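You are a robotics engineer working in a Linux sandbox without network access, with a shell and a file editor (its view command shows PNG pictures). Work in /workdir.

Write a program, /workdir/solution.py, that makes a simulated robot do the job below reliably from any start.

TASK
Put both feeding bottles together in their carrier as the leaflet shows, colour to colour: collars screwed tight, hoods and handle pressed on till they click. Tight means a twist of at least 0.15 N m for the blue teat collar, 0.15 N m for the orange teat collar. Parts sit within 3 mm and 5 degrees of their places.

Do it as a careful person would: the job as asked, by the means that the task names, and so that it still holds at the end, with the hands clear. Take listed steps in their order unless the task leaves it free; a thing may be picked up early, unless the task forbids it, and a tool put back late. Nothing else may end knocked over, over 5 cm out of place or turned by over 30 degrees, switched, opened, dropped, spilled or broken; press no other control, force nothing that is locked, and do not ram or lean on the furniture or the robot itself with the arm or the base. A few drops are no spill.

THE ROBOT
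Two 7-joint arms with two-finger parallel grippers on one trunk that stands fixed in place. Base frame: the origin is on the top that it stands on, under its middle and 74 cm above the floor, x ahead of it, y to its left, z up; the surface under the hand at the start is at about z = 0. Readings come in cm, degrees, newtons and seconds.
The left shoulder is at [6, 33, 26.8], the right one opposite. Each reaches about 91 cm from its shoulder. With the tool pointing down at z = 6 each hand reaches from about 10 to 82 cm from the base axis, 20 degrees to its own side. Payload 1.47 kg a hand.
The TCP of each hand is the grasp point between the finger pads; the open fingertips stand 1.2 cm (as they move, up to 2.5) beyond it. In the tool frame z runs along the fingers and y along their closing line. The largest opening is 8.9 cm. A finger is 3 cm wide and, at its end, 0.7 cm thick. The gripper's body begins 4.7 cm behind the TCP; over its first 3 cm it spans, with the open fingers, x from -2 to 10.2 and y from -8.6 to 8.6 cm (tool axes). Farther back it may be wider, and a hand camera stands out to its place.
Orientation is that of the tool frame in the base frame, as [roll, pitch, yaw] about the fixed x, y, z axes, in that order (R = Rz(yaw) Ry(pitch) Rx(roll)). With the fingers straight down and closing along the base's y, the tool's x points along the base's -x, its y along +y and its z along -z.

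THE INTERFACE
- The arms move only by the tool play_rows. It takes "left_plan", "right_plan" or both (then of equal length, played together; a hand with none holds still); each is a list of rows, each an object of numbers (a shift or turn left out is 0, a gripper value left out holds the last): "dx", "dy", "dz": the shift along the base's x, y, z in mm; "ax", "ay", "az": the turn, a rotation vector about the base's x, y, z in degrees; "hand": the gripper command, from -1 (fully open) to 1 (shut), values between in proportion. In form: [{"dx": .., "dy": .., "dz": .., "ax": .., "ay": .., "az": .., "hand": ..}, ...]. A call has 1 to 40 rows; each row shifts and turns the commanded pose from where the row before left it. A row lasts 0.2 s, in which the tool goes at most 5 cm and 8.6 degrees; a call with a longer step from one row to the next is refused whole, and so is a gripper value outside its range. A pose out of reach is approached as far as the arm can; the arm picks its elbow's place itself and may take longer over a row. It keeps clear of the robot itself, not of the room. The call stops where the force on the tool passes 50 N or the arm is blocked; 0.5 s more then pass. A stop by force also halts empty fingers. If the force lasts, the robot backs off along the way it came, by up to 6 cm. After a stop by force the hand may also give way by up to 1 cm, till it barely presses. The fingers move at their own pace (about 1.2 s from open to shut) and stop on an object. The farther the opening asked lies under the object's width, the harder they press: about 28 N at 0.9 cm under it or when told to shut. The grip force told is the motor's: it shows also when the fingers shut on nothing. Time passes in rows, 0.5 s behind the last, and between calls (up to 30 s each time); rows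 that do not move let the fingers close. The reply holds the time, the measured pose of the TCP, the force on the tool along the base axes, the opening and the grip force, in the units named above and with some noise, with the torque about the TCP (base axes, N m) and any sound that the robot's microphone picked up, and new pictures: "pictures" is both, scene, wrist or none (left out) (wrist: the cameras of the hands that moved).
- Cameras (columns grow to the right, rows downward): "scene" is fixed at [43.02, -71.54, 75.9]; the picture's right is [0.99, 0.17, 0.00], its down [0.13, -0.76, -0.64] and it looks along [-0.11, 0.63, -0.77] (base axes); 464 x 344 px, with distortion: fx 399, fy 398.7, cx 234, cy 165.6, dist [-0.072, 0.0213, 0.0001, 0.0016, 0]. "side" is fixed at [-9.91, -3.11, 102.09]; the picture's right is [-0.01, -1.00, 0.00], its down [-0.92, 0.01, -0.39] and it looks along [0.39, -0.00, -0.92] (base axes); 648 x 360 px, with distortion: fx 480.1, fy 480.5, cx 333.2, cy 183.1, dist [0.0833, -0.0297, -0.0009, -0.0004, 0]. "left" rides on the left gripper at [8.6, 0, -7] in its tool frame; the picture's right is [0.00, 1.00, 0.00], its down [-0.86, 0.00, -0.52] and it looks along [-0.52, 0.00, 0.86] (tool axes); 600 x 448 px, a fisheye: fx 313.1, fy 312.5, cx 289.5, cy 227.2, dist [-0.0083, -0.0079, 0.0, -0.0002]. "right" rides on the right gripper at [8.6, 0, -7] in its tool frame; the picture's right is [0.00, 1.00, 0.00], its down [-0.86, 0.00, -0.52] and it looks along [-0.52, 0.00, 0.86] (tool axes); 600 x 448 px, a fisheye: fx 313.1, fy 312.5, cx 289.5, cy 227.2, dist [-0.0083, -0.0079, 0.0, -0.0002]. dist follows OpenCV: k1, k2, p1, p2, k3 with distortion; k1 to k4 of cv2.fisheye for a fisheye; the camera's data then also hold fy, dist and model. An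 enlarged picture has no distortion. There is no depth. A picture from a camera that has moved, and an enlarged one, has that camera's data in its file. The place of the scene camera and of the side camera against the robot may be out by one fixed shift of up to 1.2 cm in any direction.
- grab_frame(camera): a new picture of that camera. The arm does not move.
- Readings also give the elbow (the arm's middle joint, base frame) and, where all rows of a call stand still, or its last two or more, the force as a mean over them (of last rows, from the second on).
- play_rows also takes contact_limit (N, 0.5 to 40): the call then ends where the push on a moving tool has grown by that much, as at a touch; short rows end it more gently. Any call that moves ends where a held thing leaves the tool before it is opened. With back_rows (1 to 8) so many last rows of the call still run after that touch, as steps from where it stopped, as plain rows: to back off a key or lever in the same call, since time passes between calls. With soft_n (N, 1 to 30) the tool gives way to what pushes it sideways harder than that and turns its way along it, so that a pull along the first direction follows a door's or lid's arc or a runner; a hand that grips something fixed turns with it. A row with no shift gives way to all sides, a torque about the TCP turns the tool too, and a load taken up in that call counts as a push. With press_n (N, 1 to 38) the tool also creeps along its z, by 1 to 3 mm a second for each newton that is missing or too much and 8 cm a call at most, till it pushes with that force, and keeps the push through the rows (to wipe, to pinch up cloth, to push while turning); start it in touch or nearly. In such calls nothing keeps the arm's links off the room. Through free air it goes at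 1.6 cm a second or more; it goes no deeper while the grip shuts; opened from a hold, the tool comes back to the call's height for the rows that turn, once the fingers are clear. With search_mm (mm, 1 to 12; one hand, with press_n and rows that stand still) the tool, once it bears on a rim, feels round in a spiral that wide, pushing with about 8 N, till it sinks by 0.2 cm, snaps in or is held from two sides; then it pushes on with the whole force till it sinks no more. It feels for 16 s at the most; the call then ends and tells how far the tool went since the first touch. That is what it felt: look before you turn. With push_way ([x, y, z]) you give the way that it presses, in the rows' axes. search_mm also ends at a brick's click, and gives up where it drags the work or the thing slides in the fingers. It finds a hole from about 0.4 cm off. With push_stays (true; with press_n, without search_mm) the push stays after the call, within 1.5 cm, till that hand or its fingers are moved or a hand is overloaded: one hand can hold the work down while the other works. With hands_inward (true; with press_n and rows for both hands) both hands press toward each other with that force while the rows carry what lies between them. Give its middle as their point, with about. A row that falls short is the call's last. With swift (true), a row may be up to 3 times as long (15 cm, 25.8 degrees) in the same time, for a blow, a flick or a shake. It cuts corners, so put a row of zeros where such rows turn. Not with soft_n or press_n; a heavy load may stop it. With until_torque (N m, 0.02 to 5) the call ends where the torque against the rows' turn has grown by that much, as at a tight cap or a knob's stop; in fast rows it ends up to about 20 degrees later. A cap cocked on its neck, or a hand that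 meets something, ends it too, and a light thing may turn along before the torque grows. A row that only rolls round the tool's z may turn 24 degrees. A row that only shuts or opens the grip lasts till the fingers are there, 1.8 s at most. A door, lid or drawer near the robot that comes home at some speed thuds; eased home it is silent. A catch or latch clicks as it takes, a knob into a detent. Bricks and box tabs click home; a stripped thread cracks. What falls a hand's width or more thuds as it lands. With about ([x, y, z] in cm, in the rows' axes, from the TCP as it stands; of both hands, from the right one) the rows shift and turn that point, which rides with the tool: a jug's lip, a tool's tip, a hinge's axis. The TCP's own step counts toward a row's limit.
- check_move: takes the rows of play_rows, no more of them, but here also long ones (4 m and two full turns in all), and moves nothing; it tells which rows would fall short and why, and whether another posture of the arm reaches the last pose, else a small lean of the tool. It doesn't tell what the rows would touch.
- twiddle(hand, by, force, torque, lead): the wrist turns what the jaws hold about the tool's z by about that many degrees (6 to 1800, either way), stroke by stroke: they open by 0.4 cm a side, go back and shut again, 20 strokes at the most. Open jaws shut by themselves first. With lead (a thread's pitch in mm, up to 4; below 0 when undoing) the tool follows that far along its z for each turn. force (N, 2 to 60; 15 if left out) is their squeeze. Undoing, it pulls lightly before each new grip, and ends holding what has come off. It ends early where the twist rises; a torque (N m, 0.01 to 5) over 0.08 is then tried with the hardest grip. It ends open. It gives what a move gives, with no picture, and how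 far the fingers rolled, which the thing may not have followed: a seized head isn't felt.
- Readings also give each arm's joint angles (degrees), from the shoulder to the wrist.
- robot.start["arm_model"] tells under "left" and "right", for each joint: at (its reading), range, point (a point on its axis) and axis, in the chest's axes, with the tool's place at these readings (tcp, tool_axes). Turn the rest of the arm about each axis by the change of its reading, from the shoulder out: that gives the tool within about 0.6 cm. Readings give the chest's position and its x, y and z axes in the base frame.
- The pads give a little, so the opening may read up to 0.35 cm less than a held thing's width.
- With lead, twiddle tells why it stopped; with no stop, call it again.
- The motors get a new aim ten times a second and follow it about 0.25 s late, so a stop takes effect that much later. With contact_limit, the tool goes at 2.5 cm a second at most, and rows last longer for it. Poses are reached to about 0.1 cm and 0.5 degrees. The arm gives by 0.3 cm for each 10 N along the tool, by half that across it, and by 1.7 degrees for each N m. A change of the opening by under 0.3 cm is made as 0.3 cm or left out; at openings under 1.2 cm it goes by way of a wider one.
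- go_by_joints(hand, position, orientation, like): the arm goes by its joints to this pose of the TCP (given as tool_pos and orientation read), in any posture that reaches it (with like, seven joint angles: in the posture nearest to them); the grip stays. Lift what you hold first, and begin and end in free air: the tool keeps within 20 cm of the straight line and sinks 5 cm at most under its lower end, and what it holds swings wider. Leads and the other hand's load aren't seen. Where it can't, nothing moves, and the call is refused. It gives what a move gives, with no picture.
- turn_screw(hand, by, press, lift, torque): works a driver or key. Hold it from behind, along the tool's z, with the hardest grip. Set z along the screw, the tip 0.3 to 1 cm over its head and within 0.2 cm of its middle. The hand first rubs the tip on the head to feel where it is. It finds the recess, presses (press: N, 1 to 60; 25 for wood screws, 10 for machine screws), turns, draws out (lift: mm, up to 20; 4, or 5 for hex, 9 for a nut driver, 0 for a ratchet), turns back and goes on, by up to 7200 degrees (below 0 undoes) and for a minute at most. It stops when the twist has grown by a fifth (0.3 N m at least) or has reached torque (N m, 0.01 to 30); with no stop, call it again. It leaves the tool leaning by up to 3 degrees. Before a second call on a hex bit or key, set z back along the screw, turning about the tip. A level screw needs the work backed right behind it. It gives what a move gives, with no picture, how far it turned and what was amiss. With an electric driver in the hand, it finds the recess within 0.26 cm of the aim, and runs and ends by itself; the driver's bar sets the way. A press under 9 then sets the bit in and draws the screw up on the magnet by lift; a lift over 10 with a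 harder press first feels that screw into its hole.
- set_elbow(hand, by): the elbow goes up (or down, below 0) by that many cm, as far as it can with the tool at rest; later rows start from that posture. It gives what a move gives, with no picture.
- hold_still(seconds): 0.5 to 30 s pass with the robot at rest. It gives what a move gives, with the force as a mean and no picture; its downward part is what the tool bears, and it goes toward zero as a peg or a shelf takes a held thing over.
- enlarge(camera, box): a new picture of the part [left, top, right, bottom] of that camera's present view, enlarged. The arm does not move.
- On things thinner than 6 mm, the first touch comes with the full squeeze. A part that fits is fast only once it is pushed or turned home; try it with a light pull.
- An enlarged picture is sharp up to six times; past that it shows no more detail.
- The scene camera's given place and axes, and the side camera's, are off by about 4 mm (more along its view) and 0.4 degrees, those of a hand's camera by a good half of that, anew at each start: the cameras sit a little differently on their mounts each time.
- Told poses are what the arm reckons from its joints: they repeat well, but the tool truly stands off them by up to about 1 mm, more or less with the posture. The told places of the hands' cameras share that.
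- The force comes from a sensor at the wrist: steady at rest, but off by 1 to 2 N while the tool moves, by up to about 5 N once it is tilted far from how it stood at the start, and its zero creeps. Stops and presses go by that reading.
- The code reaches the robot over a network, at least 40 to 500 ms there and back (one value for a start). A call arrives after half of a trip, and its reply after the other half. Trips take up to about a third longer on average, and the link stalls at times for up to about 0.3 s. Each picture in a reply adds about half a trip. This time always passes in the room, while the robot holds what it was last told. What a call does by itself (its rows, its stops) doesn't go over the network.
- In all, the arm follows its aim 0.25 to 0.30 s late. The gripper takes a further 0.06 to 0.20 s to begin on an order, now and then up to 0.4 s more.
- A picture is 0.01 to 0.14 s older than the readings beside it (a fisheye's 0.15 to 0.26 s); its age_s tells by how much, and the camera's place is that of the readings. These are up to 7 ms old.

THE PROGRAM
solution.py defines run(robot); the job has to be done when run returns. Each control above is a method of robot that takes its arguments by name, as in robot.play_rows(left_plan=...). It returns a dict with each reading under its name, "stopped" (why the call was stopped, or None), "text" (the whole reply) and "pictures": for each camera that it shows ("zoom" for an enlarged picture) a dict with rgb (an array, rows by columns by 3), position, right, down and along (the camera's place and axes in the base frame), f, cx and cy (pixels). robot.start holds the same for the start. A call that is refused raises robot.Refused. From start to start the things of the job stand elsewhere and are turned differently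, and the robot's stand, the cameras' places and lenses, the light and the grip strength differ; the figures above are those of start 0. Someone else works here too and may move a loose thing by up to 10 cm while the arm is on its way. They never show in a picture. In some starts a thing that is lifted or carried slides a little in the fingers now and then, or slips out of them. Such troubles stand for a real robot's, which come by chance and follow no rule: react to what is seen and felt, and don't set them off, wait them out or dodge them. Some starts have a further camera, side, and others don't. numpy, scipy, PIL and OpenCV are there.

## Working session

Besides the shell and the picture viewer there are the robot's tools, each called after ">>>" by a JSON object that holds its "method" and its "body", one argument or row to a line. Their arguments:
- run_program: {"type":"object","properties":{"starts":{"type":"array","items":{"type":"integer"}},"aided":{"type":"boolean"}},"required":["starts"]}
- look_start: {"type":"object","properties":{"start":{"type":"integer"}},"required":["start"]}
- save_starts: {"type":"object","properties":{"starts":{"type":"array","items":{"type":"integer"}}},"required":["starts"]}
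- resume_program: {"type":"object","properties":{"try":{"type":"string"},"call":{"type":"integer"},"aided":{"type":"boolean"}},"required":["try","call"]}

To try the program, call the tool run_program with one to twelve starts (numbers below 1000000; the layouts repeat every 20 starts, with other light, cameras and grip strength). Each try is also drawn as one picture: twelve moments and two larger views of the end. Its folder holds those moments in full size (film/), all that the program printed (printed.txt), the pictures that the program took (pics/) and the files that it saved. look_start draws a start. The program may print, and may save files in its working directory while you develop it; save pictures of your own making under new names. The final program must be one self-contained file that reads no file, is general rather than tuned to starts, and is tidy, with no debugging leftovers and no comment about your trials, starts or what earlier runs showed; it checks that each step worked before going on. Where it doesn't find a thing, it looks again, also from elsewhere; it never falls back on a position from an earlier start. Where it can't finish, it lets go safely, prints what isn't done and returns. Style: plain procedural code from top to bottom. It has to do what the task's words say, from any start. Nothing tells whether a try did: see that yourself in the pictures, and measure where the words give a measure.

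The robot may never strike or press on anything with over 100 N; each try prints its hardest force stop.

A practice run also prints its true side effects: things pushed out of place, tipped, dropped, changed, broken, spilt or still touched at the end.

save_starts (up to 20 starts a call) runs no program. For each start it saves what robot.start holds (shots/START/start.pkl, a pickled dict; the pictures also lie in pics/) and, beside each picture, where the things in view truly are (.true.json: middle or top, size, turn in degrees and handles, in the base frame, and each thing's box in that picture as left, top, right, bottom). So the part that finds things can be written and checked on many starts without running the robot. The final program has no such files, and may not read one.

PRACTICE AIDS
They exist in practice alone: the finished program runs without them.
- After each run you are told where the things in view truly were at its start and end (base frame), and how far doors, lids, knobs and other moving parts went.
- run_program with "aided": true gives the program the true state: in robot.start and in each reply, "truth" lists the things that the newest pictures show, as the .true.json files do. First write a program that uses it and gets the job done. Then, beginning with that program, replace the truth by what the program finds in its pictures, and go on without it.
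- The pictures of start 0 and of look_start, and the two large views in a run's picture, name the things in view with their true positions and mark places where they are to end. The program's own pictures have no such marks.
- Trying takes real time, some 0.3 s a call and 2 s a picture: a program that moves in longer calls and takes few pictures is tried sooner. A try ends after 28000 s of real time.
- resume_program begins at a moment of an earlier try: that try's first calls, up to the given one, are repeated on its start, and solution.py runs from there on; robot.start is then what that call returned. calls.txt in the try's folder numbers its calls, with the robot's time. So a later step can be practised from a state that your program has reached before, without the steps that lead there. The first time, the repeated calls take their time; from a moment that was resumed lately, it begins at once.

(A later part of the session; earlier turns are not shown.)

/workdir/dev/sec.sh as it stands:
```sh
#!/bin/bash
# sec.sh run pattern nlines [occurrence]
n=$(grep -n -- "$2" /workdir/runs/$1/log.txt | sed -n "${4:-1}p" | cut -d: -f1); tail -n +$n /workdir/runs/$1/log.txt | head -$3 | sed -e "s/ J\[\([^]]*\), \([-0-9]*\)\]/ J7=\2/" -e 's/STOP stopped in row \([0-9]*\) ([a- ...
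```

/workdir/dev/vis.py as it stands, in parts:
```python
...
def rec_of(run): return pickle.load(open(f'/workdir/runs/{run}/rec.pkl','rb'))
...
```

>>> {"method": "run_program", "body": {
  "starts": [1,7,8,9,10,11,12,13,14,15,16,17],
  "aided": true
}}

```text
start 1: the program ran to its end; ended at 699 s after 302 calls; force stops 0; side effects: none; picture: runs/019_start1/film.png
truly, at the start (base frame, cm): bottle carrier middle [32.2, 2.7, 1.7], turned 56.0 degrees; blue feeding bottle middle [40.6, 47.7, 5.7], turned -98.0 degrees; vent tube middle [40.5, 39.7, 4.6], turned 82.0 degrees; teat middle [31.5, 32.8, 2.5], turned 82.0 degrees; orange feeding bottle middle [34.8, -35.4, 5.7], turned -94.0 degrees; vent tube middle [43.3, -28.0, 4.6], turned 86.0 degrees; teat middle [36.0, -19.4, 2.5], turned 86.0 degrees; blue teat collar middle [26.9, -33.8, 1.6], turned 86.0 degrees; blue bottle hood middle [25.6, 48.7, 2.7], turned 82.0 degrees; orange teat collar middle [23.8, 34.9, 1.6], turned 82.0 degrees; orange bottle hood middle [27.9, -19.8, 2.7], turned 86.0 degrees; carrier handle middle [42.7, -36.5, 9.7], turned 86.0 degrees; green drying tray middle [32.6, 40.7, 3.0], turned -98.0 degrees; bottle leaflet middle [62.5, 6.0, 13.3], turned -90.0 degrees; purple drying tray middle [35.4, -27.4, 3.0], turned -94.0 degrees
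truly, at the end (base frame, cm): bottle carrier middle [32.4, 3.0, 1.7], turned 54.0 degrees; blue feeding bottle middle [35.7, 7.5, 5.8], turned 17.0 degrees; vent tube middle [35.7, 7.5, 8.8], turned 118.0 degrees; teat middle [35.7, 7.5, 13.4], turned 120.0 degrees; orange feeding bottle middle [29.1, -1.5, 5.8], turned -82.0 degrees; vent tube middle [29.1, -1.5, 8.8], turned 90.0 degrees; teat middle [29.1, -1.5, 13.4], turned 56.0 degrees; blue teat collar middle [35.7, 7.5, 11.1], turned -84.0 degrees; blue bottle hood middle [35.7, 7.5, 14.1], turned 77.0 degrees; orange teat collar middle [29.1, -1.5, 11.1], turned 156.0 degrees; orange bottle hood middle [29.1, -1.5, 14.1], turned 61.0 degrees; carrier handle middle [32.4, 3.0, 10.5], turned 91.0 degrees; green drying tray middle [32.6, 40.7, 3.0], turned -98.0 degrees; purple drying tray middle [35.3, -27.4, 3.0], turned -94.0 degrees

start 7: the program ran to its end; ended at 657 s after 309 calls; force stops 0; side effects: none; picture: runs/019_start7/film.png
truly, at the start (base frame, cm): bottle carrier middle [27.7, 1.2, 1.7], turned 86.0 degrees; blue feeding bottle middle [38.0, 48.5, 5.7], turned -98.0 degrees; vent tube middle [37.9, 40.5, 4.6], turned 82.0 degrees; teat middle [28.8, 33.7, 2.5], turned 82.0 degrees; orange feeding bottle middle [27.8, -32.7, 5.7], turned -92.0 degrees; vent tube middle [36.1, -25.0, 4.6], turned 88.0 degrees; teat middle [28.4, -16.7, 2.5], turned 88.0 degrees; blue teat collar middle [19.8, -31.3, 1.6], turned 88.0 degrees; blue bottle hood middle [23.0, 49.7, 2.7], turned 82.0 degrees; orange teat collar middle [21.0, 35.8, 1.6], turned 82.0 degrees; orange bottle hood middle [20.4, -17.3, 2.7], turned 88.0 degrees; carrier handle middle [35.8, -33.5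, 9.7], turned 88.0 degrees; bottle leaflet middle [56.0, 1.9, 13.3], turned -91.0 degrees; green drying tray middle [29.9, 41.6, 3.0], turned -98.0 degrees; purple drying tray middle [28.1, -24.7, 3.0], turned -92.0 degrees
truly, at the end (base frame, cm): bottle carrier middle [27.9, 1.0, 1.7], turned 84.0 degrees; blue feeding bottle middle [28.4, 6.6, 5.8], turned -168.0 degrees; vent tube middle [28.4, 6.7, 8.8], turned 54.0 degrees; teat middle [28.4, 6.6, 13.4], turned 66.0 degrees; orange feeding bottle middle [27.4, -4.5, 5.8], turned -101.0 degrees; vent tube middle [27.3, -4.5, 8.8], turned 138.0 degrees; teat middle [27.4, -4.5, 13.4], turned 73.0 degrees; blue teat collar middle [28.4, 6.6, 11.1], turned -127.0 degrees; blue bottle hood middle [28.4, 6.6, 14.1], turned 83.0 degrees; orange teat collar middle [27.4, -4.5, 11.1], turned -166.0 degrees; orange bottle hood middle [27.4, -4.5, 14.1], turned 59.0 degrees; carrier handle middle [27.9, 1.0, 10.5], turned 88.0 degrees; green drying tray middle [29.9, 41.6, 3.0], turned -98.0 degrees; purple drying tray middle [28.1, -24.7, 3.0], turned -92.0 degrees

start 8: the program ran to its end; ended at 745 s after 316 calls; force stops 0; side effects: none; picture: runs/019_start8/film.png
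truly, at the start (base frame, cm): bottle carrier middle [27.8, 9.7, 1.7], turned 95.0 degrees; blue feeding bottle middle [43.4, 45.4, 5.7], turned -102.0 degrees; vent tube middle [42.8, 37.3, 4.6], turned 78.0 degrees; teat middle [33.3, 31.1, 2.5], turned 78.0 degrees; orange feeding bottle middle [36.6, -31.1, 5.7], turned -73.0 degrees; vent tube middle [41.9, -21.1, 4.6], turned 107.0 degrees; teat middle [31.9, -15.8, 2.5], turned 107.0 degrees; blue teat collar middle [28.6, -32.5, 1.6], turned 107.0 degrees; blue bottle hood middle [28.5, 47.5, 2.7], turned 78.0 degrees; orange teat collar middle [25.7, 33.8, 1.6], turned 78.0 degrees; orange bottle hood middle [24.5, -19.1, 2.7], turned 107.0 degrees; carrier handle middle [44.4, -29.2, 9.7], turned 107.0 degrees; bottle leaflet middle [62.5, 6.0, 13.3], turned -90.0 degrees; green drying tray middle [34.9, 39.0, 3.0], turned -102.0 degrees; purple drying tray middle [34.2, -23.4, 3.0], turned -73.0 degrees
truly, at the end (base frame, cm): bottle carrier middle [28.3, 9.5, 1.7], turned 95.0 degrees; blue feeding bottle middle [27.8, 15.1, 5.8], turned -122.0 degrees; vent tube middle [27.7, 15.1, 8.8], turned 100.0 degrees; teat middle [27.7, 15.1, 13.4], turned 110.0 degrees; orange feeding bottle middle [28.9, 4.0, 5.8], turned -50.0 degrees; vent tube middle [28.8, 4.0, 8.8], turned 168.0 degrees; teat middle [28.8, 4.0, 13.4], turned 118.0 degrees; blue teat collar middle [27.8, 15.1, 11.1], turned -51.0 degrees; blue bottle hood middle [27.8, 15.1, 14.1], turned 71.0 degrees; orange teat collar middle [28.9, 4.0, 11.1], turned -109.0 degrees; orange bottle hood middle [28.9, 4.0, 14.1], turned 107.0 degrees; carrier handle middle [28.3, 9.5, 10.5], turned 107.0 degrees; green drying tray middle [34.9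, 38.9, 3.0], turned -102.0 degrees; purple drying tray middle [34.2, -23.4, 3.0], turned -73.0 degrees

start 9: the program ran to its end; ended at 708 s after 303 calls; force stops 0; side effects: none; picture: runs/019_start9/film.png
truly, at the start (base frame, cm): bottle carrier middle [28.9, 6.8, 1.7], turned 139.0 degrees; blue feeding bottle middle [35.1, 43.1, 5.7], turned -89.0 degrees; vent tube middle [36.2, 35.1, 4.6], turned 91.0 degrees; teat middle [28.3, 27.0, 2.5], turned 91.0 degrees; orange feeding bottle middle [28.0, -40.6, 5.7], turned -96.0 degrees; vent tube middle [36.8, -33.5, 4.6], turned 84.0 degrees; teat middle [29.7, -24.7, 2.5], turned 84.0 degrees; blue teat collar middle [20.1, -38.7, 1.6], turned 84.0 degrees; blue bottle hood middle [20.1, 41.8, 2.7], turned 91.0 degrees; orange teat collar middle [20.3, 27.8, 1.6], turned 91.0 degrees; orange bottle hood middle [21.6, -24.8, 2.7], turned 84.0 degrees; carrier handle middle [35.9, -41.9, 9.7], turned 84.0 degrees; bottle leaflet middle [55.8, 7.8, 13.3], turned -86.0 degrees; green drying tray middle [28.2, 35.0, 3.0], turned -89.0 degrees; purple drying tray middle [28.8, -32.6, 3.0], turned -96.0 degrees
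truly, at the end (base frame, cm): bottle carrier middle [29.1, 6.8, 1.7], turned 138.0 degrees; blue feeding bottle middle [24.9, 10.5, 5.8], turned -8.0 degrees; vent tube middle [24.9, 10.6, 8.8], turned -150.0 degrees; teat middle [24.9, 10.6, 13.4], turned -150.0 degrees; orange feeding bottle middle [33.4, 3.1, 5.8], turned -107.0 degrees; vent tube middle [33.3, 3.1, 8.8], turned 70.0 degrees; teat middle [33.3, 3.1, 13.4], turned 68.0 degrees; blue teat collar middle [24.9, 10.5, 11.1], turned 49.0 degrees; blue bottle hood middle [24.9, 10.5, 14.1], turned 128.0 degrees; orange teat collar middle [33.4, 3.1, 11.1], turned -125.0 degrees; orange bottle hood middle [33.4, 3.1, 14.1], turned 83.0 degrees; carrier handle middle [29.1, 6.8, 10.5], turned 134.0 degrees; green drying tray middle [28.2, 35.0, 3.0], turned -89.0 degrees; purple drying tray middle [28.8, -32.6, 3.0], turned -96.0 degrees

start 10: the program ran to its end; ended at 695 s after 304 calls; force stops 0; side effects: none; picture: runs/019_start10/film.png
truly, at the start (base frame, cm): bottle carrier middle [30.4, -2.4, 1.7], turned -37.0 degrees; blue feeding bottle middle [42.3, 38.5, 5.7], turned -94.0 degrees; vent tube middle [42.7, 30.4, 4.6], turned 86.0 degrees; teat middle [34.2, 23.0, 2.5], turned 86.0 degrees; orange feeding bottle middle [34.2, -37.3, 5.7], turned -80.0 degrees; vent tube middle [40.7, -28.0, 4.6], turned 100.0 degrees; teat middle [31.5, -21.5, 2.5], turned 100.0 degrees; blue teat collar middle [26.2, -37.7, 1.6], turned 100.0 degrees; blue bottle hood middle [27.2, 38.5, 2.7], turned 86.0 degrees; orange teat collar middle [26.3, 24.6, 1.6], turned 86.0 degrees; orange bottle hood middle [23.8, -23.9, 2.7], turned 100.0 degrees; carrier handle middle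 [42.2, -36.4, 9.7], turned 100.0 degrees; green drying tray middle [34.7, 31.0, 3.0], turned -94.0 degrees; bottle leaflet middle [60.6, -7.4, 13.3], turned -93.0 degrees; purple drying tray middle [32.8, -29.4, 3.0], turned -80.0 degrees
truly, at the end (base frame, cm): bottle carrier middle [30.8, -2.4, 1.7], turned -38.0 degrees; blue feeding bottle middle [26.5, 1.0, 5.8], turned -85.0 degrees; vent tube middle [26.4, 1.1, 8.8], turned 117.0 degrees; teat middle [26.5, 1.1, 13.4], turned 100.0 degrees; orange feeding bottle middle [35.3, -5.9, 5.8], turned -24.0 degrees; vent tube middle [35.3, -6.0, 8.8], turned 108.0 degrees; teat middle [35.2, -6.0, 13.4], turned 82.0 degrees; blue teat collar middle [26.5, 1.0, 11.1], turned -38.0 degrees; blue bottle hood middle [26.5, 1.0, 14.2], turned 121.0 degrees; orange teat collar middle [35.3, -5.9, 11.1], turned -122.0 degrees; orange bottle hood middle [35.3, -5.9, 14.1], turned 94.0 degrees; carrier handle middle [30.8, -2.4, 10.5], turned 135.0 degrees; green drying tray middle [34.7, 31.0, 3.0], turned -94.0 degrees; purple drying tray middle [32.9, -29.4, 3.0], turned -80.0 degrees

start 11: the program ran to its end; ended at 776 s after 329 calls; force stops 0; side effects: none; picture: runs/019_start11/film.png
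truly, at the start (base frame, cm): bottle carrier middle [33.6, 2.4, 1.7], turned 95.0 degrees; blue feeding bottle middle [40.6, 41.1, 5.7], turned -96.0 degrees; vent tube middle [40.8, 33.0, 4.6], turned 84.0 degrees; teat middle [32.0, 25.9, 2.5], turned 84.0 degrees; orange feeding bottle middle [32.2, -39.4, 5.7], turned -95.0 degrees; vent tube middle [40.9, -32.1, 4.6], turned 85.0 degrees; teat middle [33.6, -23.4, 2.5], turned 85.0 degrees; blue teat collar middle [24.3, -37.7, 1.6], turned 85.0 degrees; blue bottle hood middle [25.6, 41.6, 2.7], turned 84.0 degrees; orange teat collar middle [24.1, 27.7, 1.6], turned 84.0 degrees; orange bottle hood middle [25.6, -23.7, 2.7], turned 85.0 degrees; carrier handle middle [40.1, -40.6, 9.7], turned 85.0 degrees; green drying tray middle [32.8, 33.8, 3.0], turned -96.0 degrees; bottle leaflet middle [60.7, 3.6, 13.3], turned -89.0 degrees; purple drying tray middle [32.9, -31.4, 3.0], turned -95.0 degrees
truly, at the end (base frame, cm): bottle carrier middle [34.0, 2.6, 1.7], turned 95.0 degrees; blue feeding bottle middle [33.6, 8.2, 5.8], turned -5.0 degrees; vent tube middle [33.6, 8.2, 8.8], turned 159.0 degrees; teat middle [33.5, 8.2, 13.4], turned 170.0 degrees; orange feeding bottle middle [34.6, -2.9, 5.8], turned -27.0 degrees; vent tube middle [34.6, -2.9, 8.8], turned 34.0 degrees; teat middle [34.6, -2.9, 13.4], turned 66.0 degrees; blue teat collar middle [33.6, 8.2, 11.1], turned -3.0 degrees; blue bottle hood middle [33.6, 8.2, 14.1], turned 81.0 degrees; orange teat collar middle [34.6, -2.9, 11.1], turned -158.0 degrees; orange bottle hood middle [34.6, -2.9, 14.1], turned 85.0 degrees; carrier handle middle [34.0, 2.6, 10.5], turned 85.0 degrees; green drying tray middle [32.8, 33.9, 3.0],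 turned -96.0 degrees; purple drying tray middle [32.9, -31.4, 3.0], turned -95.0 degrees

start 12: the program ran to its end; ended at 823 s after 308 calls; force stops 0; side effects: none; picture: runs/019_start12/film.png
truly, at the start (base frame, cm): bottle carrier middle [35.3, 19.7, 1.7], turned 178.0 degrees; blue feeding bottle middle [38.2, 48.2, 5.7], turned -88.0 degrees; vent tube middle [39.4, 40.2, 4.6], turned 92.0 degrees; teat middle [31.6, 32.0, 2.5], turned 92.0 degrees; orange feeding bottle middle [31.9, -32.2, 5.7], turned -100.0 degrees; vent tube middle [41.2, -25.8, 4.6], turned 80.0 degrees; teat middle [34.8, -16.5, 2.5], turned 80.0 degrees; blue teat collar middle [24.2, -29.8, 1.6], turned 80.0 degrees; blue bottle hood middle [23.2, 46.7, 2.7], turned 92.0 degrees; orange teat collar middle [23.6, 32.8, 1.6], turned 92.0 degrees; orange bottle hood middle [26.7, -16.0, 2.7], turned 80.0 degrees; carrier handle middle [39.6, -34.2, 9.7], turned 80.0 degrees; green drying tray middle [31.4, 40.0, 3.0], turned -88.0 degrees; bottle leaflet middle [62.6, 11.4, 13.3], turned -90.0 degrees; purple drying tray middle [33.3, -24.3, 3.0], turned -100.0 degrees
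truly, at the end (base frame, cm): bottle carrier middle [35.5, 20.1, 1.7], turned 178.0 degrees; blue feeding bottle middle [30.0, 20.3, 5.8], turned -51.0 degrees; vent tube middle [30.0, 20.3, 8.8], turned -171.0 degrees; teat middle [30.0, 20.3, 13.4], turned 106.0 degrees; orange feeding bottle middle [41.2, 19.9, 5.8], turned 12.0 degrees; vent tube middle [41.1, 19.9, 8.8], turned 78.0 degrees; teat middle [41.2, 19.9, 13.4], turned 74.0 degrees; blue teat collar middle [30.0, 20.3, 11.1], turned -36.0 degrees; blue bottle hood middle [30.0, 20.3, 14.1], turned 153.0 degrees; orange teat collar middle [41.2, 19.9, 11.1], turned -115.0 degrees; orange bottle hood middle [41.2, 19.9, 14.1], turned 76.0 degrees; carrier handle middle [35.5, 20.1, 10.5], turned 5.0 degrees; green drying tray middle [31.4, 40.0, 3.0], turned -88.0 degrees; purple drying tray middle [33.3, -24.3, 3.0], turned -100.0 degrees

start 13: the program ran to its end; ended at 664 s after 308 calls; force stops 0; side effects: none; picture: runs/019_start13/film.png
truly, at the start (base frame, cm): bottle carrier middle [23.6, 3.0, 1.7], turned -166.0 degrees; blue feeding bottle middle [35.7, 39.9, 5.7], turned -86.0 degrees; vent tube middle [37.3, 32.0, 4.6], turned 94.0 degrees; teat middle [30.0, 23.4, 2.5], turned 94.0 degrees; orange feeding bottle middle [28.9, -39.4, 5.7], turned -101.0 degrees; vent tube middle [38.3, -33.1, 4.6], turned 79.0 degrees; teat middle [32.0, -23.7, 2.5], turned 79.0 degrees; blue teat collar middle [21.2, -36.9, 1.6], turned 79.0 degrees; blue bottle hood middle [20.8, 37.7, 2.7], turned 94.0 degrees; orange teat collar middle [21.9, 23.7, 1.6], turned 94.0 degrees; orange bottle hood middle [23.9, -23.2, 2.7], turned 79.0 degrees; carrier handle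 middle [36.6, -41.5, 9.7], turned 79.0 degrees; bottle leaflet middle [57.5, 1.0, 13.3], turned -90.0 degrees; green drying tray middle [29.3, 31.3, 3.0], turned -86.0 degrees; purple drying tray middle [30.4, -31.6, 3.0], turned -101.0 degrees
truly, at the end (base frame, cm): bottle carrier middle [23.9, 2.9, 1.7], turned -166.0 degrees; blue feeding bottle middle [29.3, 4.3, 5.8], turned -49.0 degrees; vent tube middle [29.4, 4.3, 8.8], turned 86.0 degrees; teat middle [29.3, 4.4, 13.4], turned 81.0 degrees; orange feeding bottle middle [18.5, 1.6, 5.8], turned -87.0 degrees; vent tube middle [18.5, 1.6, 8.8], turned 114.0 degrees; teat middle [18.5, 1.7, 13.4], turned 49.0 degrees; blue teat collar middle [29.3, 4.3, 11.1], turned -144.0 degrees; blue bottle hood middle [29.3, 4.3, 14.1], turned 92.0 degrees; orange teat collar middle [18.5, 1.6, 11.1], turned -143.0 degrees; orange bottle hood middle [18.5, 1.6, 14.1], turned 162.0 degrees; carrier handle middle [23.9, 2.9, 10.5], turned 74.0 degrees; purple drying tray middle [30.4, -31.6, 3.0], turned -101.0 degrees; green drying tray middle [29.3, 31.3, 3.0], turned -86.0 degrees

start 14: the program ran to its end; ended at 707 s after 304 calls; force stops 0; side effects: none; picture: runs/019_start14/film.png
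truly, at the start (base frame, cm): bottle carrier middle [35.9, -2.3, 1.7], turned -159.0 degrees; blue feeding bottle middle [38.5, 44.6, 5.7], turned -83.0 degrees; vent tube middle [40.4, 36.8, 4.6], turned 97.0 degrees; teat middle [33.4, 27.9, 2.5], turned 97.0 degrees; orange feeding bottle middle [32.8, -38.2, 5.7], turned -95.0 degrees; vent tube middle [41.5, -30.9, 4.6], turned 85.0 degrees; teat middle [34.3, -22.2, 2.5], turned 85.0 degrees; blue teat collar middle [24.9, -36.4, 1.6], turned 85.0 degrees; blue bottle hood middle [23.7, 41.9, 2.7], turned 97.0 degrees; orange teat collar middle [25.3, 27.9, 1.6], turned 97.0 degrees; orange bottle hood middle [26.2, -22.5, 2.7], turned 85.0 degrees; carrier handle middle [40.7, -39.4, 9.7], turned 85.0 degrees; green drying tray middle [32.4, 35.8, 3.0], turned -83.0 degrees; bottle leaflet middle [61.4, 7.6, 13.3], turned -87.0 degrees; purple drying tray middle [33.5, -30.2, 3.0], turned -95.0 degrees
truly, at the end (base frame, cm): bottle carrier middle [36.0, -2.1, 1.7], turned -161.0 degrees; blue feeding bottle middle [41.3, -0.3, 5.8], turned 38.0 degrees; vent tube middle [41.3, -0.3, 8.8], turned 154.0 degrees; teat middle [41.3, -0.3, 13.4], turned 151.0 degrees; orange feeding bottle middle [30.7, -4.0, 5.8], turned -107.0 degrees; vent tube middle [30.7, -4.0, 8.8], turned 81.0 degrees; teat middle [30.7, -4.0, 13.4], turned 19.0 degrees; blue teat collar middle [41.3, -0.3, 11.1], turned -45.0 degrees; blue bottle hood middle [41.3, -0.3, 14.1], turned 101.0 degrees; orange teat collar middle [30.7, -4.0, 11.1], turned -173.0 degrees; orange bottle hood middle [30.7, -4.0, 14.1], turned 15.0 degrees; carrier handle middle [36.0, -2.1, 10.5], turned 90.0 degrees; green drying tray middle [32.4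, 35.8, 3.0], turned -83.0 degrees; purple drying tray middle [33.5, -30.2, 3.0], turned -95.0 degrees

start 15: the program ran to its end; ended at 693 s after 319 calls; force stops 0; side effects: none; picture: runs/019_start15/film.png
truly, at the start (base frame, cm): bottle carrier middle [22.6, -7.0, 1.7], turned -22.0 degrees; blue feeding bottle middle [36.3, 25.8, 5.7], turned -101.0 degrees; vent tube middle [35.7, 17.7, 4.6], turned 79.0 degrees; teat middle [26.3, 11.4, 2.5], turned 79.0 degrees; orange feeding bottle middle [31.2, -48.9, 5.7], turned -73.0 degrees; vent tube middle [36.6, -38.9, 4.6], turned 107.0 degrees; teat middle [26.6, -33.6, 2.5], turned 107.0 degrees; blue teat collar middle [23.3, -50.2, 1.6], turned 107.0 degrees; blue bottle hood middle [21.4, 27.7, 2.7], turned 79.0 degrees; orange teat collar middle [18.7, 14.0, 1.6], turned 79.0 degrees; orange bottle hood middle [19.3, -36.8, 2.7], turned 107.0 degrees; carrier handle middle [39.0, -47.1, 9.7], turned 107.0 degrees; bottle leaflet middle [57.5, -9.0, 13.3], turned -90.0 degrees; green drying tray middle [27.9, 19.3, 3.0], turned -101.0 degrees; purple drying tray middle [28.9, -41.2, 3.0], turned -73.0 degrees
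truly, at the end (base frame, cm): bottle carrier middle [26.0, -12.7, 1.7], turned -25.0 degrees; blue feeding bottle middle [21.0, -10.4, 5.8], turned -12.0 degrees; vent tube middle [20.9, -10.4, 8.8], turned -152.0 degrees; teat middle [21.0, -10.5, 13.4], turned -168.0 degrees; orange feeding bottle middle [31.1, -15.0, 5.8], turned 33.0 degrees; vent tube middle [31.2, -15.0, 8.8], turned 137.0 degrees; teat middle [31.2, -15.0, 13.4], turned 123.0 degrees; blue teat collar middle [21.0, -10.4, 11.1], turned 40.0 degrees; blue bottle hood middle [21.0, -10.4, 14.1], turned 157.0 degrees; orange teat collar middle [31.1, -15.0, 11.1], turned -106.0 degrees; orange bottle hood middle [31.1, -15.0, 14.1], turned 112.0 degrees; carrier handle middle [26.0, -12.7, 10.5], turned -178.0 degrees; purple drying tray middle [28.9, -41.2, 3.0], turned -73.0 degrees; green drying tray middle [27.9, 19.3, 3.0], turned -101.0 degrees

start 16: the program ran to its end; ended at 762 s after 312 calls; force stops 0; side effects: none; picture: runs/019_start16/film.png
truly, at the start (base frame, cm): bottle carrier middle [29.7, -3.8, 1.7], turned 8.0 degrees; blue feeding bottle middle [35.6, 37.4, 5.7], turned -65.0 degrees; vent tube middle [39.9, 30.5, 4.6], turned 115.0 degrees; teat middle [36.0, 19.9, 2.5], turned 115.0 degrees; orange feeding bottle middle [33.7, -45.6, 5.7], turned -100.0 degrees; vent tube middle [43.0, -39.2, 4.6], turned 80.0 degrees; teat middle [36.5, -29.9, 2.5], turned 80.0 degrees; blue teat collar middle [26.0, -43.2, 1.6], turned 80.0 degrees; blue bottle hood middle [22.4, 30.2, 2.7], turned 115.0 degrees; orange teat collar middle [28.3, 17.5, 1.6], turned 115.0 degrees; orange bottle hood middle [28.5, -29.4, 2.7], turned 80.0 degrees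; carrier handle middle [41.5, -47.5, 9.7], turned 80.0 degrees; green drying tray middle [32.6, 27.2, 3.0], turned -65.0 degrees; bottle leaflet middle [62.3, -4.5, 13.3], turned -89.0 degrees; purple drying tray middle [35.1, -37.7, 3.0], turned -100.0 degrees
truly, at the end (base frame, cm): bottle carrier middle [29.9, -4.1, 1.7], turned 7.0 degrees; blue feeding bottle middle [35.5, -3.4, 5.8], turned -56.0 degrees; vent tube middle [35.5, -3.4, 8.8], turned 93.0 degrees; teat middle [35.5, -3.5, 13.4], turned 94.0 degrees; orange feeding bottle middle [24.4, -4.7, 5.8], turned -114.0 degrees; vent tube middle [24.4, -4.8, 8.8], turned 62.0 degrees; teat middle [24.4, -4.8, 13.4], turned -1.0 degrees; blue teat collar middle [35.5, -3.4, 11.1], turned -135.0 degrees; blue bottle hood middle [35.5, -3.4, 14.1], turned 115.0 degrees; orange teat collar middle [24.4, -4.7, 11.1], turned -40.0 degrees; orange bottle hood middle [24.4, -4.7, 14.1], turned -6.0 degrees; carrier handle middle [29.9, -4.1, 10.5], turned 75.0 degrees; purple drying tray middle [35.1, -37.7, 3.0], turned -100.0 degrees; green drying tray middle [32.6, 27.2, 3.0], turned -65.0 degrees

start 17: the program ran to its end; ended at 747 s after 313 calls; force stops 0; side effects: none; picture: runs/019_start17/film.png
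truly, at the start (base frame, cm): bottle carrier middle [26.7, -4.3, 1.7], turned -23.0 degrees; blue feeding bottle middle [42.1, 36.6, 5.7], turned -105.0 degrees; vent tube middle [41.1, 28.6, 4.6], turned 75.0 degrees; teat middle [31.3, 22.9, 2.5], turned 75.0 degrees; orange feeding bottle middle [35.5, -40.6, 5.7], turned -75.0 degrees; vent tube middle [41.2, -30.8, 4.6], turned 105.0 degrees; teat middle [31.4, -25.2, 2.5], turned 105.0 degrees; blue teat collar middle [27.5, -41.7, 1.6], turned 105.0 degrees; blue bottle hood middle [27.4, 39.4, 2.7], turned 75.0 degrees; orange teat collar middle [23.8, 25.9, 1.6], turned 75.0 degrees; orange bottle hood middle [23.9, -28.2, 2.7], turned 105.0 degrees; carrier handle middle [43.4, -39.1, 9.7], turned 105.0 degrees; bottle leaflet middle [61.9, -5.0, 13.3], turned -88.0 degrees; green drying tray middle [33.3, 30.6, 3.0], turned -105.0 degrees; purple drying tray middle [33.4, -32.9, 3.0], turned -75.0 degrees
truly, at the end (base frame, cm): bottle carrier middle [26.6, -4.4, 1.7], turned -23.0 degrees; blue feeding bottle middle [21.6, -2.2, 5.8], turned -115.0 degrees; vent tube middle [21.5, -2.2, 8.8], turned 149.0 degrees; teat middle [21.6, -2.2, 13.4], turned 126.0 degrees; orange feeding bottle middle [31.8, -6.6, 5.8], turned -41.0 degrees; vent tube middle [31.8, -6.6, 8.8], turned 98.0 degrees; teat middle [31.8, -6.6, 13.4], turned 68.0 degrees; blue teat collar middle [21.6, -2.2, 11.1], turned 11.0 degrees; blue bottle hood middle [21.6, -2.2, 14.1], turned 129.0 degrees; orange teat collar middle [31.8, -6.6, 11.1], turned -144.0 degrees; orange bottle hood middle [31.8, -6.6, 14.1], turned 113.0 degrees; carrier handle middle [26.6, -4.4, 10.5], turned -170.0 degrees; purple drying tray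 middle [33.5, -32.9, 3.0], turned -75.0 degrees; green drying tray middle [33.3, 30.7, 3.0], turned -105.0 degrees
```

```bash
cd /workdir; python3 dev/summ.py 019 1 | sed -e 's/#[0-9]*:snap[0-9]* | //g' -e 's/stopped in row [0-9]* ([a-z ]*): //g' | cut -c1-900; cat runs/019_*/printed.txt
```

```text
019_start1 fetches 11 #96:search | #113:search | twist 0.42 | twist 0.67 | real 1534 cpu 27
019_start7 fetches 11 #97:search | #114:search | #114: it sank and bears again, or is held from two sides; the commanded pose is now  | twist 0.46 | twist 0.55 | real 1552 cpu 29
019_start8 fetches 11 #6:>> relocate(orange bottle) | #108:search | #125:search | twist 0.43 | #198:search | twist 0.59 | real 1630 cpu 30
019_start9 fetches 12 #40:reach | #96:search | #113:search | twist 0.51 | twist 0.44 | real 1625 cpu 29
019_start10 fetches 11 #95:search | #112:search | #127:search | twist 0.45 | #185:search | twist 0.62 | real 1586 cpu 28
019_start11 fetches 12 #35:<< put_in(left blue bottle) -> False | #36:>> relocate(blue bottle [33.11  8.06  5.57] left) | #40:locate_part bottle err [-0.16  0.42 -0.5 ] | #43:locate_part bottle err [-0.16  0.42 -0.5 ] | #43:= locate_part(blue bottle) -> False ERR bottle -0.16 0.42 -0.50 tilt 0/0 | #47:slid blue bottle 0.63 0.86 | #56:reach | #63:slid orange bottle 0.62 0.85 | #114:search | #117:locate_stack bottle err [-0.05  0.26 -0.  ] | #131:search | twist 0.46 | twist 0.44 | real 1657 cpu 30
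019_start12 fetches 11 #97:search | #114:search | #137: the arm was blocked (arm near the robot's body); the commanded pose is now th | twist 0.44 | twist 0.57 | #242:measure_grip hood err [-0.15 -0.17 -0.28] | #242:slid blue hood 0.40 0.83 | real 1671 cpu 28
019_start13 fetches 12 #96:search | #113:search | twist 0.57 | twist 0.42 | #235:locate_part hood err [-5.11  7.97  0.05] | #235:= locate_part(blue hood) -> False ERR hood -5.11 7.97 0.05 tilt 0/0 | #235:>> relocate(blue hood [21.09 37.67  0.4 ] left) | real 1568 cpu 28
019_start14 fetches 11 #96:search | #114:search | twist 0.42 | #185:search | twist 0.53 | real 1552 cpu 27
019_start15 fetches 14 #15:>> relocate(carrier [22.88 -7.4  -0.  ] right) | #35: the arm was blocked (forearm on something outside); the commanded pose is now  | #36: the arm was blocked (forearm on something outside); the commanded pose is now t | #53: the arm was blocked; the commanded pose is now the measured one {'the left for | #82: the arm was blocked (forearm on something outside); the commanded pose is now  | #83: the arm was blocked; the commanded pose is now the measured one {'the left fore | #114:search | #114: it sank and bears again, or is held from two sides; the commanded pose is now t | #118: the arm was blocked (forearm on something outside); the commanded pose is now  | #131:search | twist 0.57 | #225: the arm was blocked (forearm on something outside); the commanded pose is now  | twist 0.41 | real 1585 cpu 31
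019_start16 fetches 12 #112:search | #127:search | twist 0.58 | #188:search | twist 0.60 | #260:locate_part hood err [2.38 6.51 0.05] | #260:= locate_part(orange hood) -> False ERR hood 2.38 6.51 0.05 tilt 0/0 | #260:>> relocate(orange hood [ 29.18 -29.39   0.4 ] right) | real 1634 cpu 29
019_start17 fetches 13 #25: the arm was blocked (forearm on something outside); the commanded pose is now  | #96:slid blue teat 0.38 0.76 | #101:search | #105: the arm was blocked (forearm on something outside); the commanded pose is now  | #107:locate_part teat err [-0.23  5.18 -0.05] | #107:= locate_part(orange teat) -> False ERR teat -0.23 5.18 -0.05 tilt 0/0 | #107:>> relocate(orange teat [ 31.77 -25.12   0.4 ] right) | #122:search | #122: it sank and bears again, or is held from two sides; the commanded pose is now  | twist 0.45 | twist 0.43 | #276:slid orange hood 0.43 0.80 | real 1604 cpu 29
('locate_carrier', 'carrier') 386 med [ 0.01 -0.01  0.  ] rms xy 0.07 z 0.00 p90 0.15
('locate_part', 'bottle') 50 med [-0.02 -0.    0.  ] rms xy 0.09 z 0.10 p90 0.12
('locate_part', 'collar') 48 med [0. 0. 0.] rms xy 0.07 z 0.00 p90 0.14
('locate_part', 'handle') 24 med [-0.01 -0.02  0.  ] rms xy 0.05 z 0.00 p90 0.10
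('locate_part', 'hood') 50 med [-0.03 -0.01  0.05] rms xy 1.18 z 0.05 p90 0.15
('locate_part', 'teat') 49 med [ 0.03  0.02 -0.05] rms xy 0.53 z 0.05 p90 0.17
('locate_part', 'vent') 48 med [-0.  0.  0.] rms xy 0.06 z 0.00 p90 0.13
('locate_stack', 'bottle') 299 med [ 0.01 -0.01  0.  ] rms xy 0.07 z 0.00 p90 0.16
('measure_grip', 'bottle') 27 med [ 0.02  0.   -0.03] rms xy 0.05 z 0.07 p90 0.10
('measure_grip', 'collar') 26 med [-0.    0.01 -0.01] rms xy 0.07 z 0.05 p90 0.16
('measure_grip', 'handle') 12 med [-0.   -0.03 -0.02] rms xy 0.07 z 0.04 p90 0.15
('measure_grip', 'hood') 30 med [-0.04  0.   -0.06] rms xy 0.10 z 0.13 p90 0.21
('measure_grip', 'teat') 27 med [ 0.04  0.   -0.02] rms xy 0.05 z 0.05 p90 0.11
('measure_grip', 'vent') 24 med [ 0.   -0.   -0.02] rms xy 0.06 z 0.06 p90 0.12
('measure_seat', 'bottle') 24 med [0.   0.02 0.  ] rms xy 0.07 z 0.00 p90 0.15
('measure_seat', 'collar') 24 med [-0.   -0.03  0.03] rms xy 0.07 z 0.04 p90 0.16
('measure_seat', 'handle') 12 med [0.04 0.   0.08] rms xy 0.07 z 0.08 p90 0.15
('measure_seat', 'hood') 24 med [-0.02 -0.02 -0.06] rms xy 0.06 z 0.09 p90 0.12
('measure_seat', 'teat') 24 med [ 0.06 -0.   -0.05] rms xy 0.10 z 0.05 p90 0.19
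('measure_seat', 'vent') 24 med [-0.02 -0.01  0.  ] rms xy 0.08 z 0.00 p90 0.18
```

```bash
cd /workdir; grep -n -B1 -A1 "blocked" runs/019_start15/log.txt runs/019_start17/log.txt | grep -v "^--" | sed -e 's/runs.019_//' -e 's/STOP stopped in row \([0-9]*\) ([a-z ]*):/STOP\1/' -e 's/; the commanded pose[^{]*//' -e "s/, /,/g" | cut -c1-330 | head -40
```

```text
start15/log.txt-44- = choose_grasp(blue bottle) -> (left,225,0) 
start15/log.txt:45:  #35 t87 l n15  p[38.23,15.8,17.85] o[0.2,-140.3] F[-0.2,-0.2,0.1] Tz0.00 w7.60/0 J[-78,43,115,139,-41,68,-78] STOP12 the arm was blocked (forearm on something outside){'the left forearm leant on something,up to 113 N': '','hardest press of base,trunk or arm so far': '106 N','stops so far': 1}
start15/log.txt-46->> fetch(blue bottle)
start15/log.txt-47- = choose_grasp(blue bottle) -> (left,285,0) 
start15/log.txt:48:  #36 t90 l n11  p[38.28,16.77,17.76] o[0.3,-133.9] F[0.1,-0.4,-0.4] Tz0.00 w7.60/0 J[-83,40,117,141,-39,66,-75] STOP4 the arm was blocked (forearm on something outside){'the left forearm leant on something,up to 41 N': '','hardest press of base,trunk or arm so far': '106 N','stops so far': 2}
start15/log.txt-49->> fetch(blue bottle)
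start15/log.txt-82- = choose_grasp(orange bottle) -> (right,195,0) 
start15/log.txt:83:  #53 t136 l n31  p[40.73,30.53,27.24] o[0.1,-53.9] F[0.3,-0.3,-0.1] Tz0.00 w6.88/0 J[-116,39,133,132,-27,79,-23] STOP22 the arm was blocked{'the left forearm leant on something,up to 15 N': '','hardest press of base,trunk or arm so far': '106 N','stops so far': 3}
start15/log.txt-84-  #54 t141 r n23  p[31.45,-49.31,15.86] o[-0.1,-165.2] F[0.0,0.2,0.2] Tz0.01 w7.60/0 J[-57,-31,24,155,15,54,120]  {'the left forearm leant on something,up to 23 N': '','hardest press of base,trunk or arm so far': '106 N','stops so far': 3}
start15/log.txt-145- = choose_grasp(blue vent) -> (left,300,0) 
start15/log.txt:146:  #82 t197 r n16  p[32.99,-46.0,32.04] o[-0.4,-15.6] F[-1.3,-2.1,-0.2] Tz0.00 w3.48/0 J[-19,-35,-4,133,-2,82,-7] STOP16 the arm was blocked (forearm on something outside){'the left forearm leant on something,up to 49 N': '','hardest press of base,trunk or arm so far': '106 N','stops so far': 4}
start15/log.txt:147:  #83 t198 l n8  p[40.72,30.07,26.7] o[0.0,-54.1] F[-0.2,0.7,-0.2] Tz-0.01 w4.20/0 J[-116,39,133,132,-27,78,-23] STOP3 the arm was blocked{'the left forearm leant on something,up to 37 N': '','hardest press of base,trunk or arm so far': '106 N','stops so far': 5}
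start15/log.txt-148->> fetch(blue vent)
start15/log.txt-225- = choose_grasp(orange teat) -> (right,0,15) 
start15/log.txt:226:  #118 t262 l n21  p[41.51,23.75,27.68] o[1.1,37.2] F[0.0,0.4,-0.2] Tz-0.01 w4.12/0 J[-99,39,128,128,-29,80,78] STOP13 the arm was blocked (forearm on something outside){'the left forearm leant on something,up to 117 N': '','hardest press of base,trunk or arm so far': '116 N','stops so far': 6}
start15/log.txt-227-  #119 t265 r n11  p[27.03,-33.86,9.51] o[14.9,0.2] F[-0.9,0.8,0.1] Tz0.04 w5.08/0 J[-8,-27,7,164,3,57,-4]  {'the left forearm leant on something,up to 20 N': '','hardest press of base,trunk or arm so far': '116 N','stops so far': 6}
start15/log.txt-402->> take_hold(left orange 70)
start15/log.txt:403:  #225 t513 l n33  p[40.57,37.48,29.38] o[-0.2,-35.5] F[0.0,-0.1,-0.3] Tz-0.01 w6.43/0 J[-131,38,137,129,-25,81,-18] STOP27 the arm was blocked (forearm on something outside){'the left forearm leant on something,up to 42 N': '','hardest press of base,trunk or arm so far': '116 N','stops so far': 7}
start15/log.txt-404-  #226 t518 l go_by_joints n0  p[33.43,-8.58,27.82] o[54.1,70.2] F[0.1,-0.6,-0.1] Tz-0.02 w6.43/0 J[42,-6,-3,129,65,57,70]  {'hardest press of base,trunk or arm so far': '116 N','stops so far': 7}
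start17/log.txt-32- = choose_grasp(blue bottle) -> (left,225,0) 
start17/log.txt:33:  #25 t70 l n15  p[43.04,33.39,16.62] o[0.1,-136.7] F[0.0,-0.1,-0.4] Tz0.00 w7.61/0 J[-100,51,110,138,-49,72,-97] STOP14 the arm was blocked (forearm on something outside){'the left forearm leant on something,up to 143 N': '','hardest press of base,trunk or arm so far': '137 N','stops so far': 1}
start17/log.txt-34->> fetch(blue bottle)
start17/log.txt-203- = choose_grasp(orange teat) -> (right,345,0) 
start17/log.txt:204:  #105 t271 l n31  p[38.91,28.32,28.09] o[0.3,-66.6] F[0.7,-0.3,0.7] Tz-0.01 w4.08/0 J[-87,66,128,130,-46,100,-11] STOP21 the arm was blocked (forearm on something outside){'the left forearm leant on something,up to 63 N': '','hardest press of base,trunk or arm so far': '137 N','stops so far': 2}
start17/log.txt-205-  #106 t274 r n12  p[31.75,-25.14,9.51] o[0.1,-14.9] F[0.2,0.0,0.1] Tz-0.01 w5.09/0 J[1,-28,17,166,12,41,22]  {'the left forearm leant on something,up to 7 N': '','hardest press of base,trunk or arm so far': '137 N','stops so far': 2}
```

```bash
cd /workdir; dev/sec.sh 019_start11 'fetch(blue bottle' 50 1 200
```

```text
>> fetch(blue bottle)
 = choose_grasp(blue bottle) -> (left,240,0) 
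  #25 t68 l n13  p[40.55,41.22,16.04] o[0.0,-119.9] F[-0.3,0.4,0.1] Tz-0.01 w7.60/0 J7=-134  
  #26 t68 l n1 {pictures: wrist} p[40.57,41.2,16.04] o[0.0,-119.9] F[-0.0,-0.1,0.2] Tz-0.01 w7.60/0 J7=-134  
 = locate_part(blue bottle) -> True ERR bottle -0.02 0.07 0.00 tilt 0/0
  #27 t70 l n2  p[40.55,41.1,14.81] o[0.0,-120.0] F[-0.2,-0.1,0.1] Tz0.00 w7.60/0 J7=-134  
  #28 t74 l n18 {contact_limit: 5} p[40.62,41.15,8.13] o[-0.1,-120.0] F[-0.2,-0.3,0.2] Tz-0.02 w7.60/0 J7=-133  
  #29 t75 l n1 {pictures: wrist} p[40.62,41.15,8.14] o[0.0,-120.0] F[0.0,-0.2,0.2] Tz-0.01 w7.60/0 J7=-133  
 = locate_part(blue bottle) -> True ERR bottle 0.00 0.04 0.00 tilt 0/0
  #30 t77 l n2  p[40.62,41.15,8.15] o[0.0,-120.0] F[-0.0,-0.2,0.4] Tz-0.02 w5.20/23 J7=-133  
  #31 t79 l n4  p[40.57,41.14,10.18] o[0.0,-120.0] F[-0.1,0.0,-0.6] Tz0.00 w5.20/23 J7=-133  
<< fetch(blue bottle) -> left 
>> put_in(left blue bottle)
>> aim(left blue bottle)
 = choose_placing(left blue bottle) -> 190.00 
  #32 t83 l n15  p[33.16,8.04,13.33] o[-0.2,-169.9] F[0.2,0.2,-0.1] Tz0.01 w5.20/22 J7=-134  
  #33 t84 l n1 {pictures: wrist} p[33.17,8.06,13.32] o[-0.3,-170.4] F[0.0,0.0,-0.2] Tz-0.01 w5.20/23 J7=-134  
 = measure_grip(blue bottle) -> (0.15,0.85) ERR bottle 0.04 0.06 -0.03 tilt 0/0
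 = locate_carrier() -> True ERR carrier -0.01 0.11 -0.00 tilt 0/0
  #34 t86 l n2  p[33.13,8.08,12.4] o[0.3,-169.9] F[-0.2,-0.1,-0.3] Tz0.00 w5.20/23 J7=-133  
<< aim(left blue bottle) -> 190.00 
  #35 t88 l n12 {contact_limit: 4} p[33.31,8.01,10.99] o[0.5,-169.8] F[-0.3,0.3,7.4] Tz-0.01 w4.67/17 J7=-132 STOP6 force
<< put_in(left blue bottle) -> False 
  #36 t90 l n2  p[33.32,8.02,11.08] o[0.5,-169.8] F[-0.1,-0.1,0.3] Tz-0.02 w8.88/0 J7=-132  
>> relocate(blue bottle [33.11  8.06  5.57] left)
  #37 t95 l n19  p[35.08,6.19,30.62] o[-10.5,-42.6] F[-0.1,0.0,-0.0] Tz0.00 w8.88/0 J7=-20  
  #38 t96 l n1 {pictures: wrist} p[35.08,6.19,30.61] o[-10.5,-42.7] F[0.0,0.0,-0.1] Tz0.00 w8.88/0 J7=-20  
>> fetch(blue bottle)
 = choose_grasp(blue bottle) -> (left,315,0) 
  #39 t99 l n7  p[32.93,8.4,15.6] o[0.2,-44.8] F[0.2,-0.2,-0.3] Tz0.00 w7.60/0 J7=-19  
  #40 t100 l n1 {pictures: wrist} p[32.94,8.4,15.61] o[0.1,-44.8] F[-0.1,-0.1,0.2] Tz0.00 w7.60/0 J7=-19  
 = locate_part(blue bottle) -> True ERR bottle -0.16 0.42 -0.50 tilt 0/0
  #41 t102 l n2  p[33.02,8.31,14.46] o[0.1,-45.3] F[0.1,-0.1,0.2] Tz-0.01 w7.60/0 J7=-19  
  #42 t106 l n18 {contact_limit: 5} p[33.06,8.35,7.76] o[-0.2,-44.9] F[0.1,-0.1,0.3] Tz-0.01 w7.60/0 J7=-10  
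  #43 t107 l n1 {pictures: wrist} p[33.06,8.35,7.76] o[-0.2,-44.9] F[-0.1,-0.1,0.2] Tz-0.01 w7.60/0 J7=-10  
 = locate_part(blue bottle) -> False ERR bottle -0.16 0.42 -0.50 tilt 0/0
  #44 t109 l n2  p[33.06,8.34,7.77] o[-0.2,-44.9] F[-0.2,-0.1,0.5] Tz-0.01 w5.20/23 J7=-10  
  #45 t111 l n4  p[33.07,8.32,9.77] o[-0.2,-44.9] F[0.0,0.2,-0.4] Tz-0.01 w5.20/22 J7=-14  
<< fetch(blue bottle) -> left 
>> put_in(left blue bottle)
>> aim(left blue bottle)
 = choose_placing(left blue bottle) -> 0.00 
  #46 t114 l n10  p[33.08,8.05,13.4] o[0.0,0.1] F[-0.1,-0.1,-0.3] Tz-0.01 w5.20/23 J7=21  
  #47 t114 l n1 {pictures: wrist} p[33.08,8.05,13.42] o[0.1,0.1] F[-0.2,-0.0,-0.2] Tz-0.01 w5.20/23 J7=21  
 = measure_grip(blue bottle) -> (0.63,0.86) ERR bottle 0.04 0.14 0.01 tilt 0/0
 = locate_carrier() -> True ERR carrier 0.02 0.13 -0.00 tilt 0/0
  #48 t116 l n3  p[32.94,8.13,11.81] o[0.1,0.1] F[-0.2,0.3,-0.2] Tz0.00 w5.20/23 J7=22  
<< aim(left blue bottle) -> 0.00 
  #49 t120 l n12 {contact_limit: 4} p[32.97,8.16,7.78] o[0.0,0.1] F[-0.4,0.0,0.9] Tz0.00 w5.20/23 J7=27 STOP12 force
<< put_in(left blue bottle) -> True 
```

```bash
cd /workdir; cat > tmp/j1.py <<'EOF'
import sys; sys.path.insert(0,'/workdir/dev')
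from vis import *
run,h,a,b=sys.argv[1],sys.argv[2],int(sys.argv[3]),int(sys.argv[4])
R=rec_of(run); last=None
for n in range(a,b):
    name,k,r=R[n]
    if isinstance(r,str): continue
    J=np.array(r[h+'_joint angles'])
    if last is None or abs(J-last).max()>3: print(n,name[:4],len(k.get(h+'_plan',[])),np.round(r[h+'_tool_pos']).astype(int),np.round(r[h+'_orientation'][1:]).astype(int),'J',J.round().astype(int),'elbow',np.round(r[h+'_elbow']).astype(int)); last=J
EOF
python3 tmp/j1.py 019_start17 left 0 42; echo; python3 tmp/j1.py 019_start15 left 0 56; python3 - <<'EOF'
import sys; sys.path.insert(0,'/workdir/dev')
from vis import *
R=rec_of('019_start17'); m=R[0][2]['arm_model']['left']
for k,v in m.items(): print(k,np.array(v).round(2).tolist())
EOF
```

```text
0 star 0 [42 18 27] [   0 -180] J [  38  -17  -15  127   -4   69 -154] elbow [ 4 36 56]
1 play 3 [42 18 33] [   0 -180] J [  39  -18  -14  117   -4   79 -154] elbow [ 4 36 56]
4 play 25 [31 28 35] [-10   0] J [ -5 -54  10 140   8  84   2] elbow [-14  30  48]
7 play 8 [33 46 32] [ 0 15] J [-17 -36  -6 134  -4  82  -7] elbow [-7 30 54]
17 play 18 [27 -4 22] [ 0 24] J [  4 -13  53 126  12  62  76] elbow [ 2 29 56]
19 play 6 [27 -4 11] [ 0 24] J [  3   4  58 136  -6  42  90] elbow [11 28 56]
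21 play 24 [27 -4 11] [   0 -146] J [-19  15  81 135 -22  45 -69] elbow [16 31 55]
23 play 6 [27 -4 22] [   0 -146] J [-45  22 113 126 -22  65 -67] elbow [16 36 55]
25 play 15 [43 33 17] [   0 -137] J [-101   51  110  139  -50   73  -98] elbow [ 7 55 47]
26 play 11 [42 36 16] [  0 -75] J [-112   41  113  142  -42   64  -47] elbow [ 4 51 50]
29 play 18 [42 36  8] [  0 -75] J [-104   35   97  146  -48   50  -45] elbow [ 7 50 51]
33 play 4 [42 37 10] [  0 -75] J [-108   37  102  146  -46   54  -46] elbow [ 6 50 51]
34 play 18 [22 -2 13] [   0 -110] J [-67  12 134 142 -12  46 -35] elbow [10 34 56]
37 play 12 [21 -2  8] [   0 -110] J [-63   2 129 146  -3  36 -42] elbow [ 9 29 56]
39 play 4 [21 -2 17] [   0 -110] J [-66  17 134 140 -15  53 -32] elbow [11 36 56]
41 play 19 [33 46 32] [ 0 15] J [-141   53  140  131  -31   94   24] elbow [-8 49 48]

0 star 0 [38  9 32] [   0 -180] J [  48  -16  -10  117   -3   78 -141] elbow [ 5 36 56]
3 play 25 [31 28 35] [-10   0] J [  0 -54   7 140   5  83   5] elbow [-14  32  48]
7 play 8 [33 46 32] [ 0 14] J [-11 -36 -10 133  -6  83  -4] elbow [-7 31 54]
27 play 22 [ 26 -13  22] [ 0 19] J [ 26   8  43 111  -6  63  90] elbow [12 26 55]
29 play 6 [ 26 -13  11] [ 0 19] J [ 29  18  39 119 -16  48  96] elbow [16 24 53]
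31 play 24 [ 26 -13  11] [   0 -152] J [  4  35  69 117 -40  56 -58] elbow [24 27 50]
33 play 6 [ 26 -13  22] [   0 -151] J [ -6  28  83 110 -30  69 -63] elbow [21 29 52]
35 play 15 [38 16 18] [   0 -140] J [-79  43 115 140 -42  68 -78] elbow [14 50 50]
36 play 11 [38 17 18] [   0 -134] J [-84  40 118 141 -39  66 -75] elbow [12 50 51]
37 play 34 [36 26 16] [  0 120] J [-138   30  151  154  -17   54  146] elbow [ 0 42 54]
40 play 18 [36 26  8] [  0 120] J [-136   18  147  160  -17   36  146] elbow [ 4 38 56]
44 play 4 [36 26 10] [  0 120] J [-136   22  147  158  -17   41  146] elbow [ 3 40 56]
45 play 40 [24 -7 21] [   0 -178] J [ -46    9  114  124   -9   60 -105] elbow [11 31 56]
46 play 8 [ 21 -10  13] [  0 150] J [ -45  -12  115  127   14   48 -149] elbow [ 4 24 55]
49 play 12 [ 21 -10   8] [  1 150] J [ -51  -19  122  130   24   41 -156] elbow [ 2 21 53]
51 play 4 [ 21 -10  16] [  1 150] J [ -38   -5  109  126    5   52 -143] elbow [ 6 26 56]
53 play 31 [41 31 27] [  0 -54] J [-117   39  134  132  -28   79  -24] elbow [ 2 49 52]
at [38.54, -16.82, -15.04, 127.12, -4.5, 69.12, -154.23]
range [[-175.0, 175.0], [-116.0, 118.0], [-175.0, 175.0], [-3.0, 181.0], [-175.0, 175.0], [-95.0, 178.0], [-175.0, 175.0]]
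point [[6.0, 33.0, 0.0], [6.0, 33.0, 0.0], [-0.63, 38.28, 28.05], [4.01, 36.32, 29.52], [35.59, 21.78, 24.58], [35.59, 21.78, 24.58], [42.45, 18.46, 14.9]]
axis [[0.0, 0.0, -1.0], [0.62, 0.78, 0.0], [0.23, -0.18, -0.96], [0.41, 0.91, -0.08], [-0.84, 0.41, 0.35], [0.43, 0.9, -0.0], [-0.0, 0.0, 1.0]]Traceback (most recent call last):
  File "<stdin>", line 4, in <module>
numpy._core._exceptions._UFuncOutputCastingError: Cannot cast ufunc 'multiply' output from dtype('float64') to dtype('bool') with casting rule 'same_kind'
```

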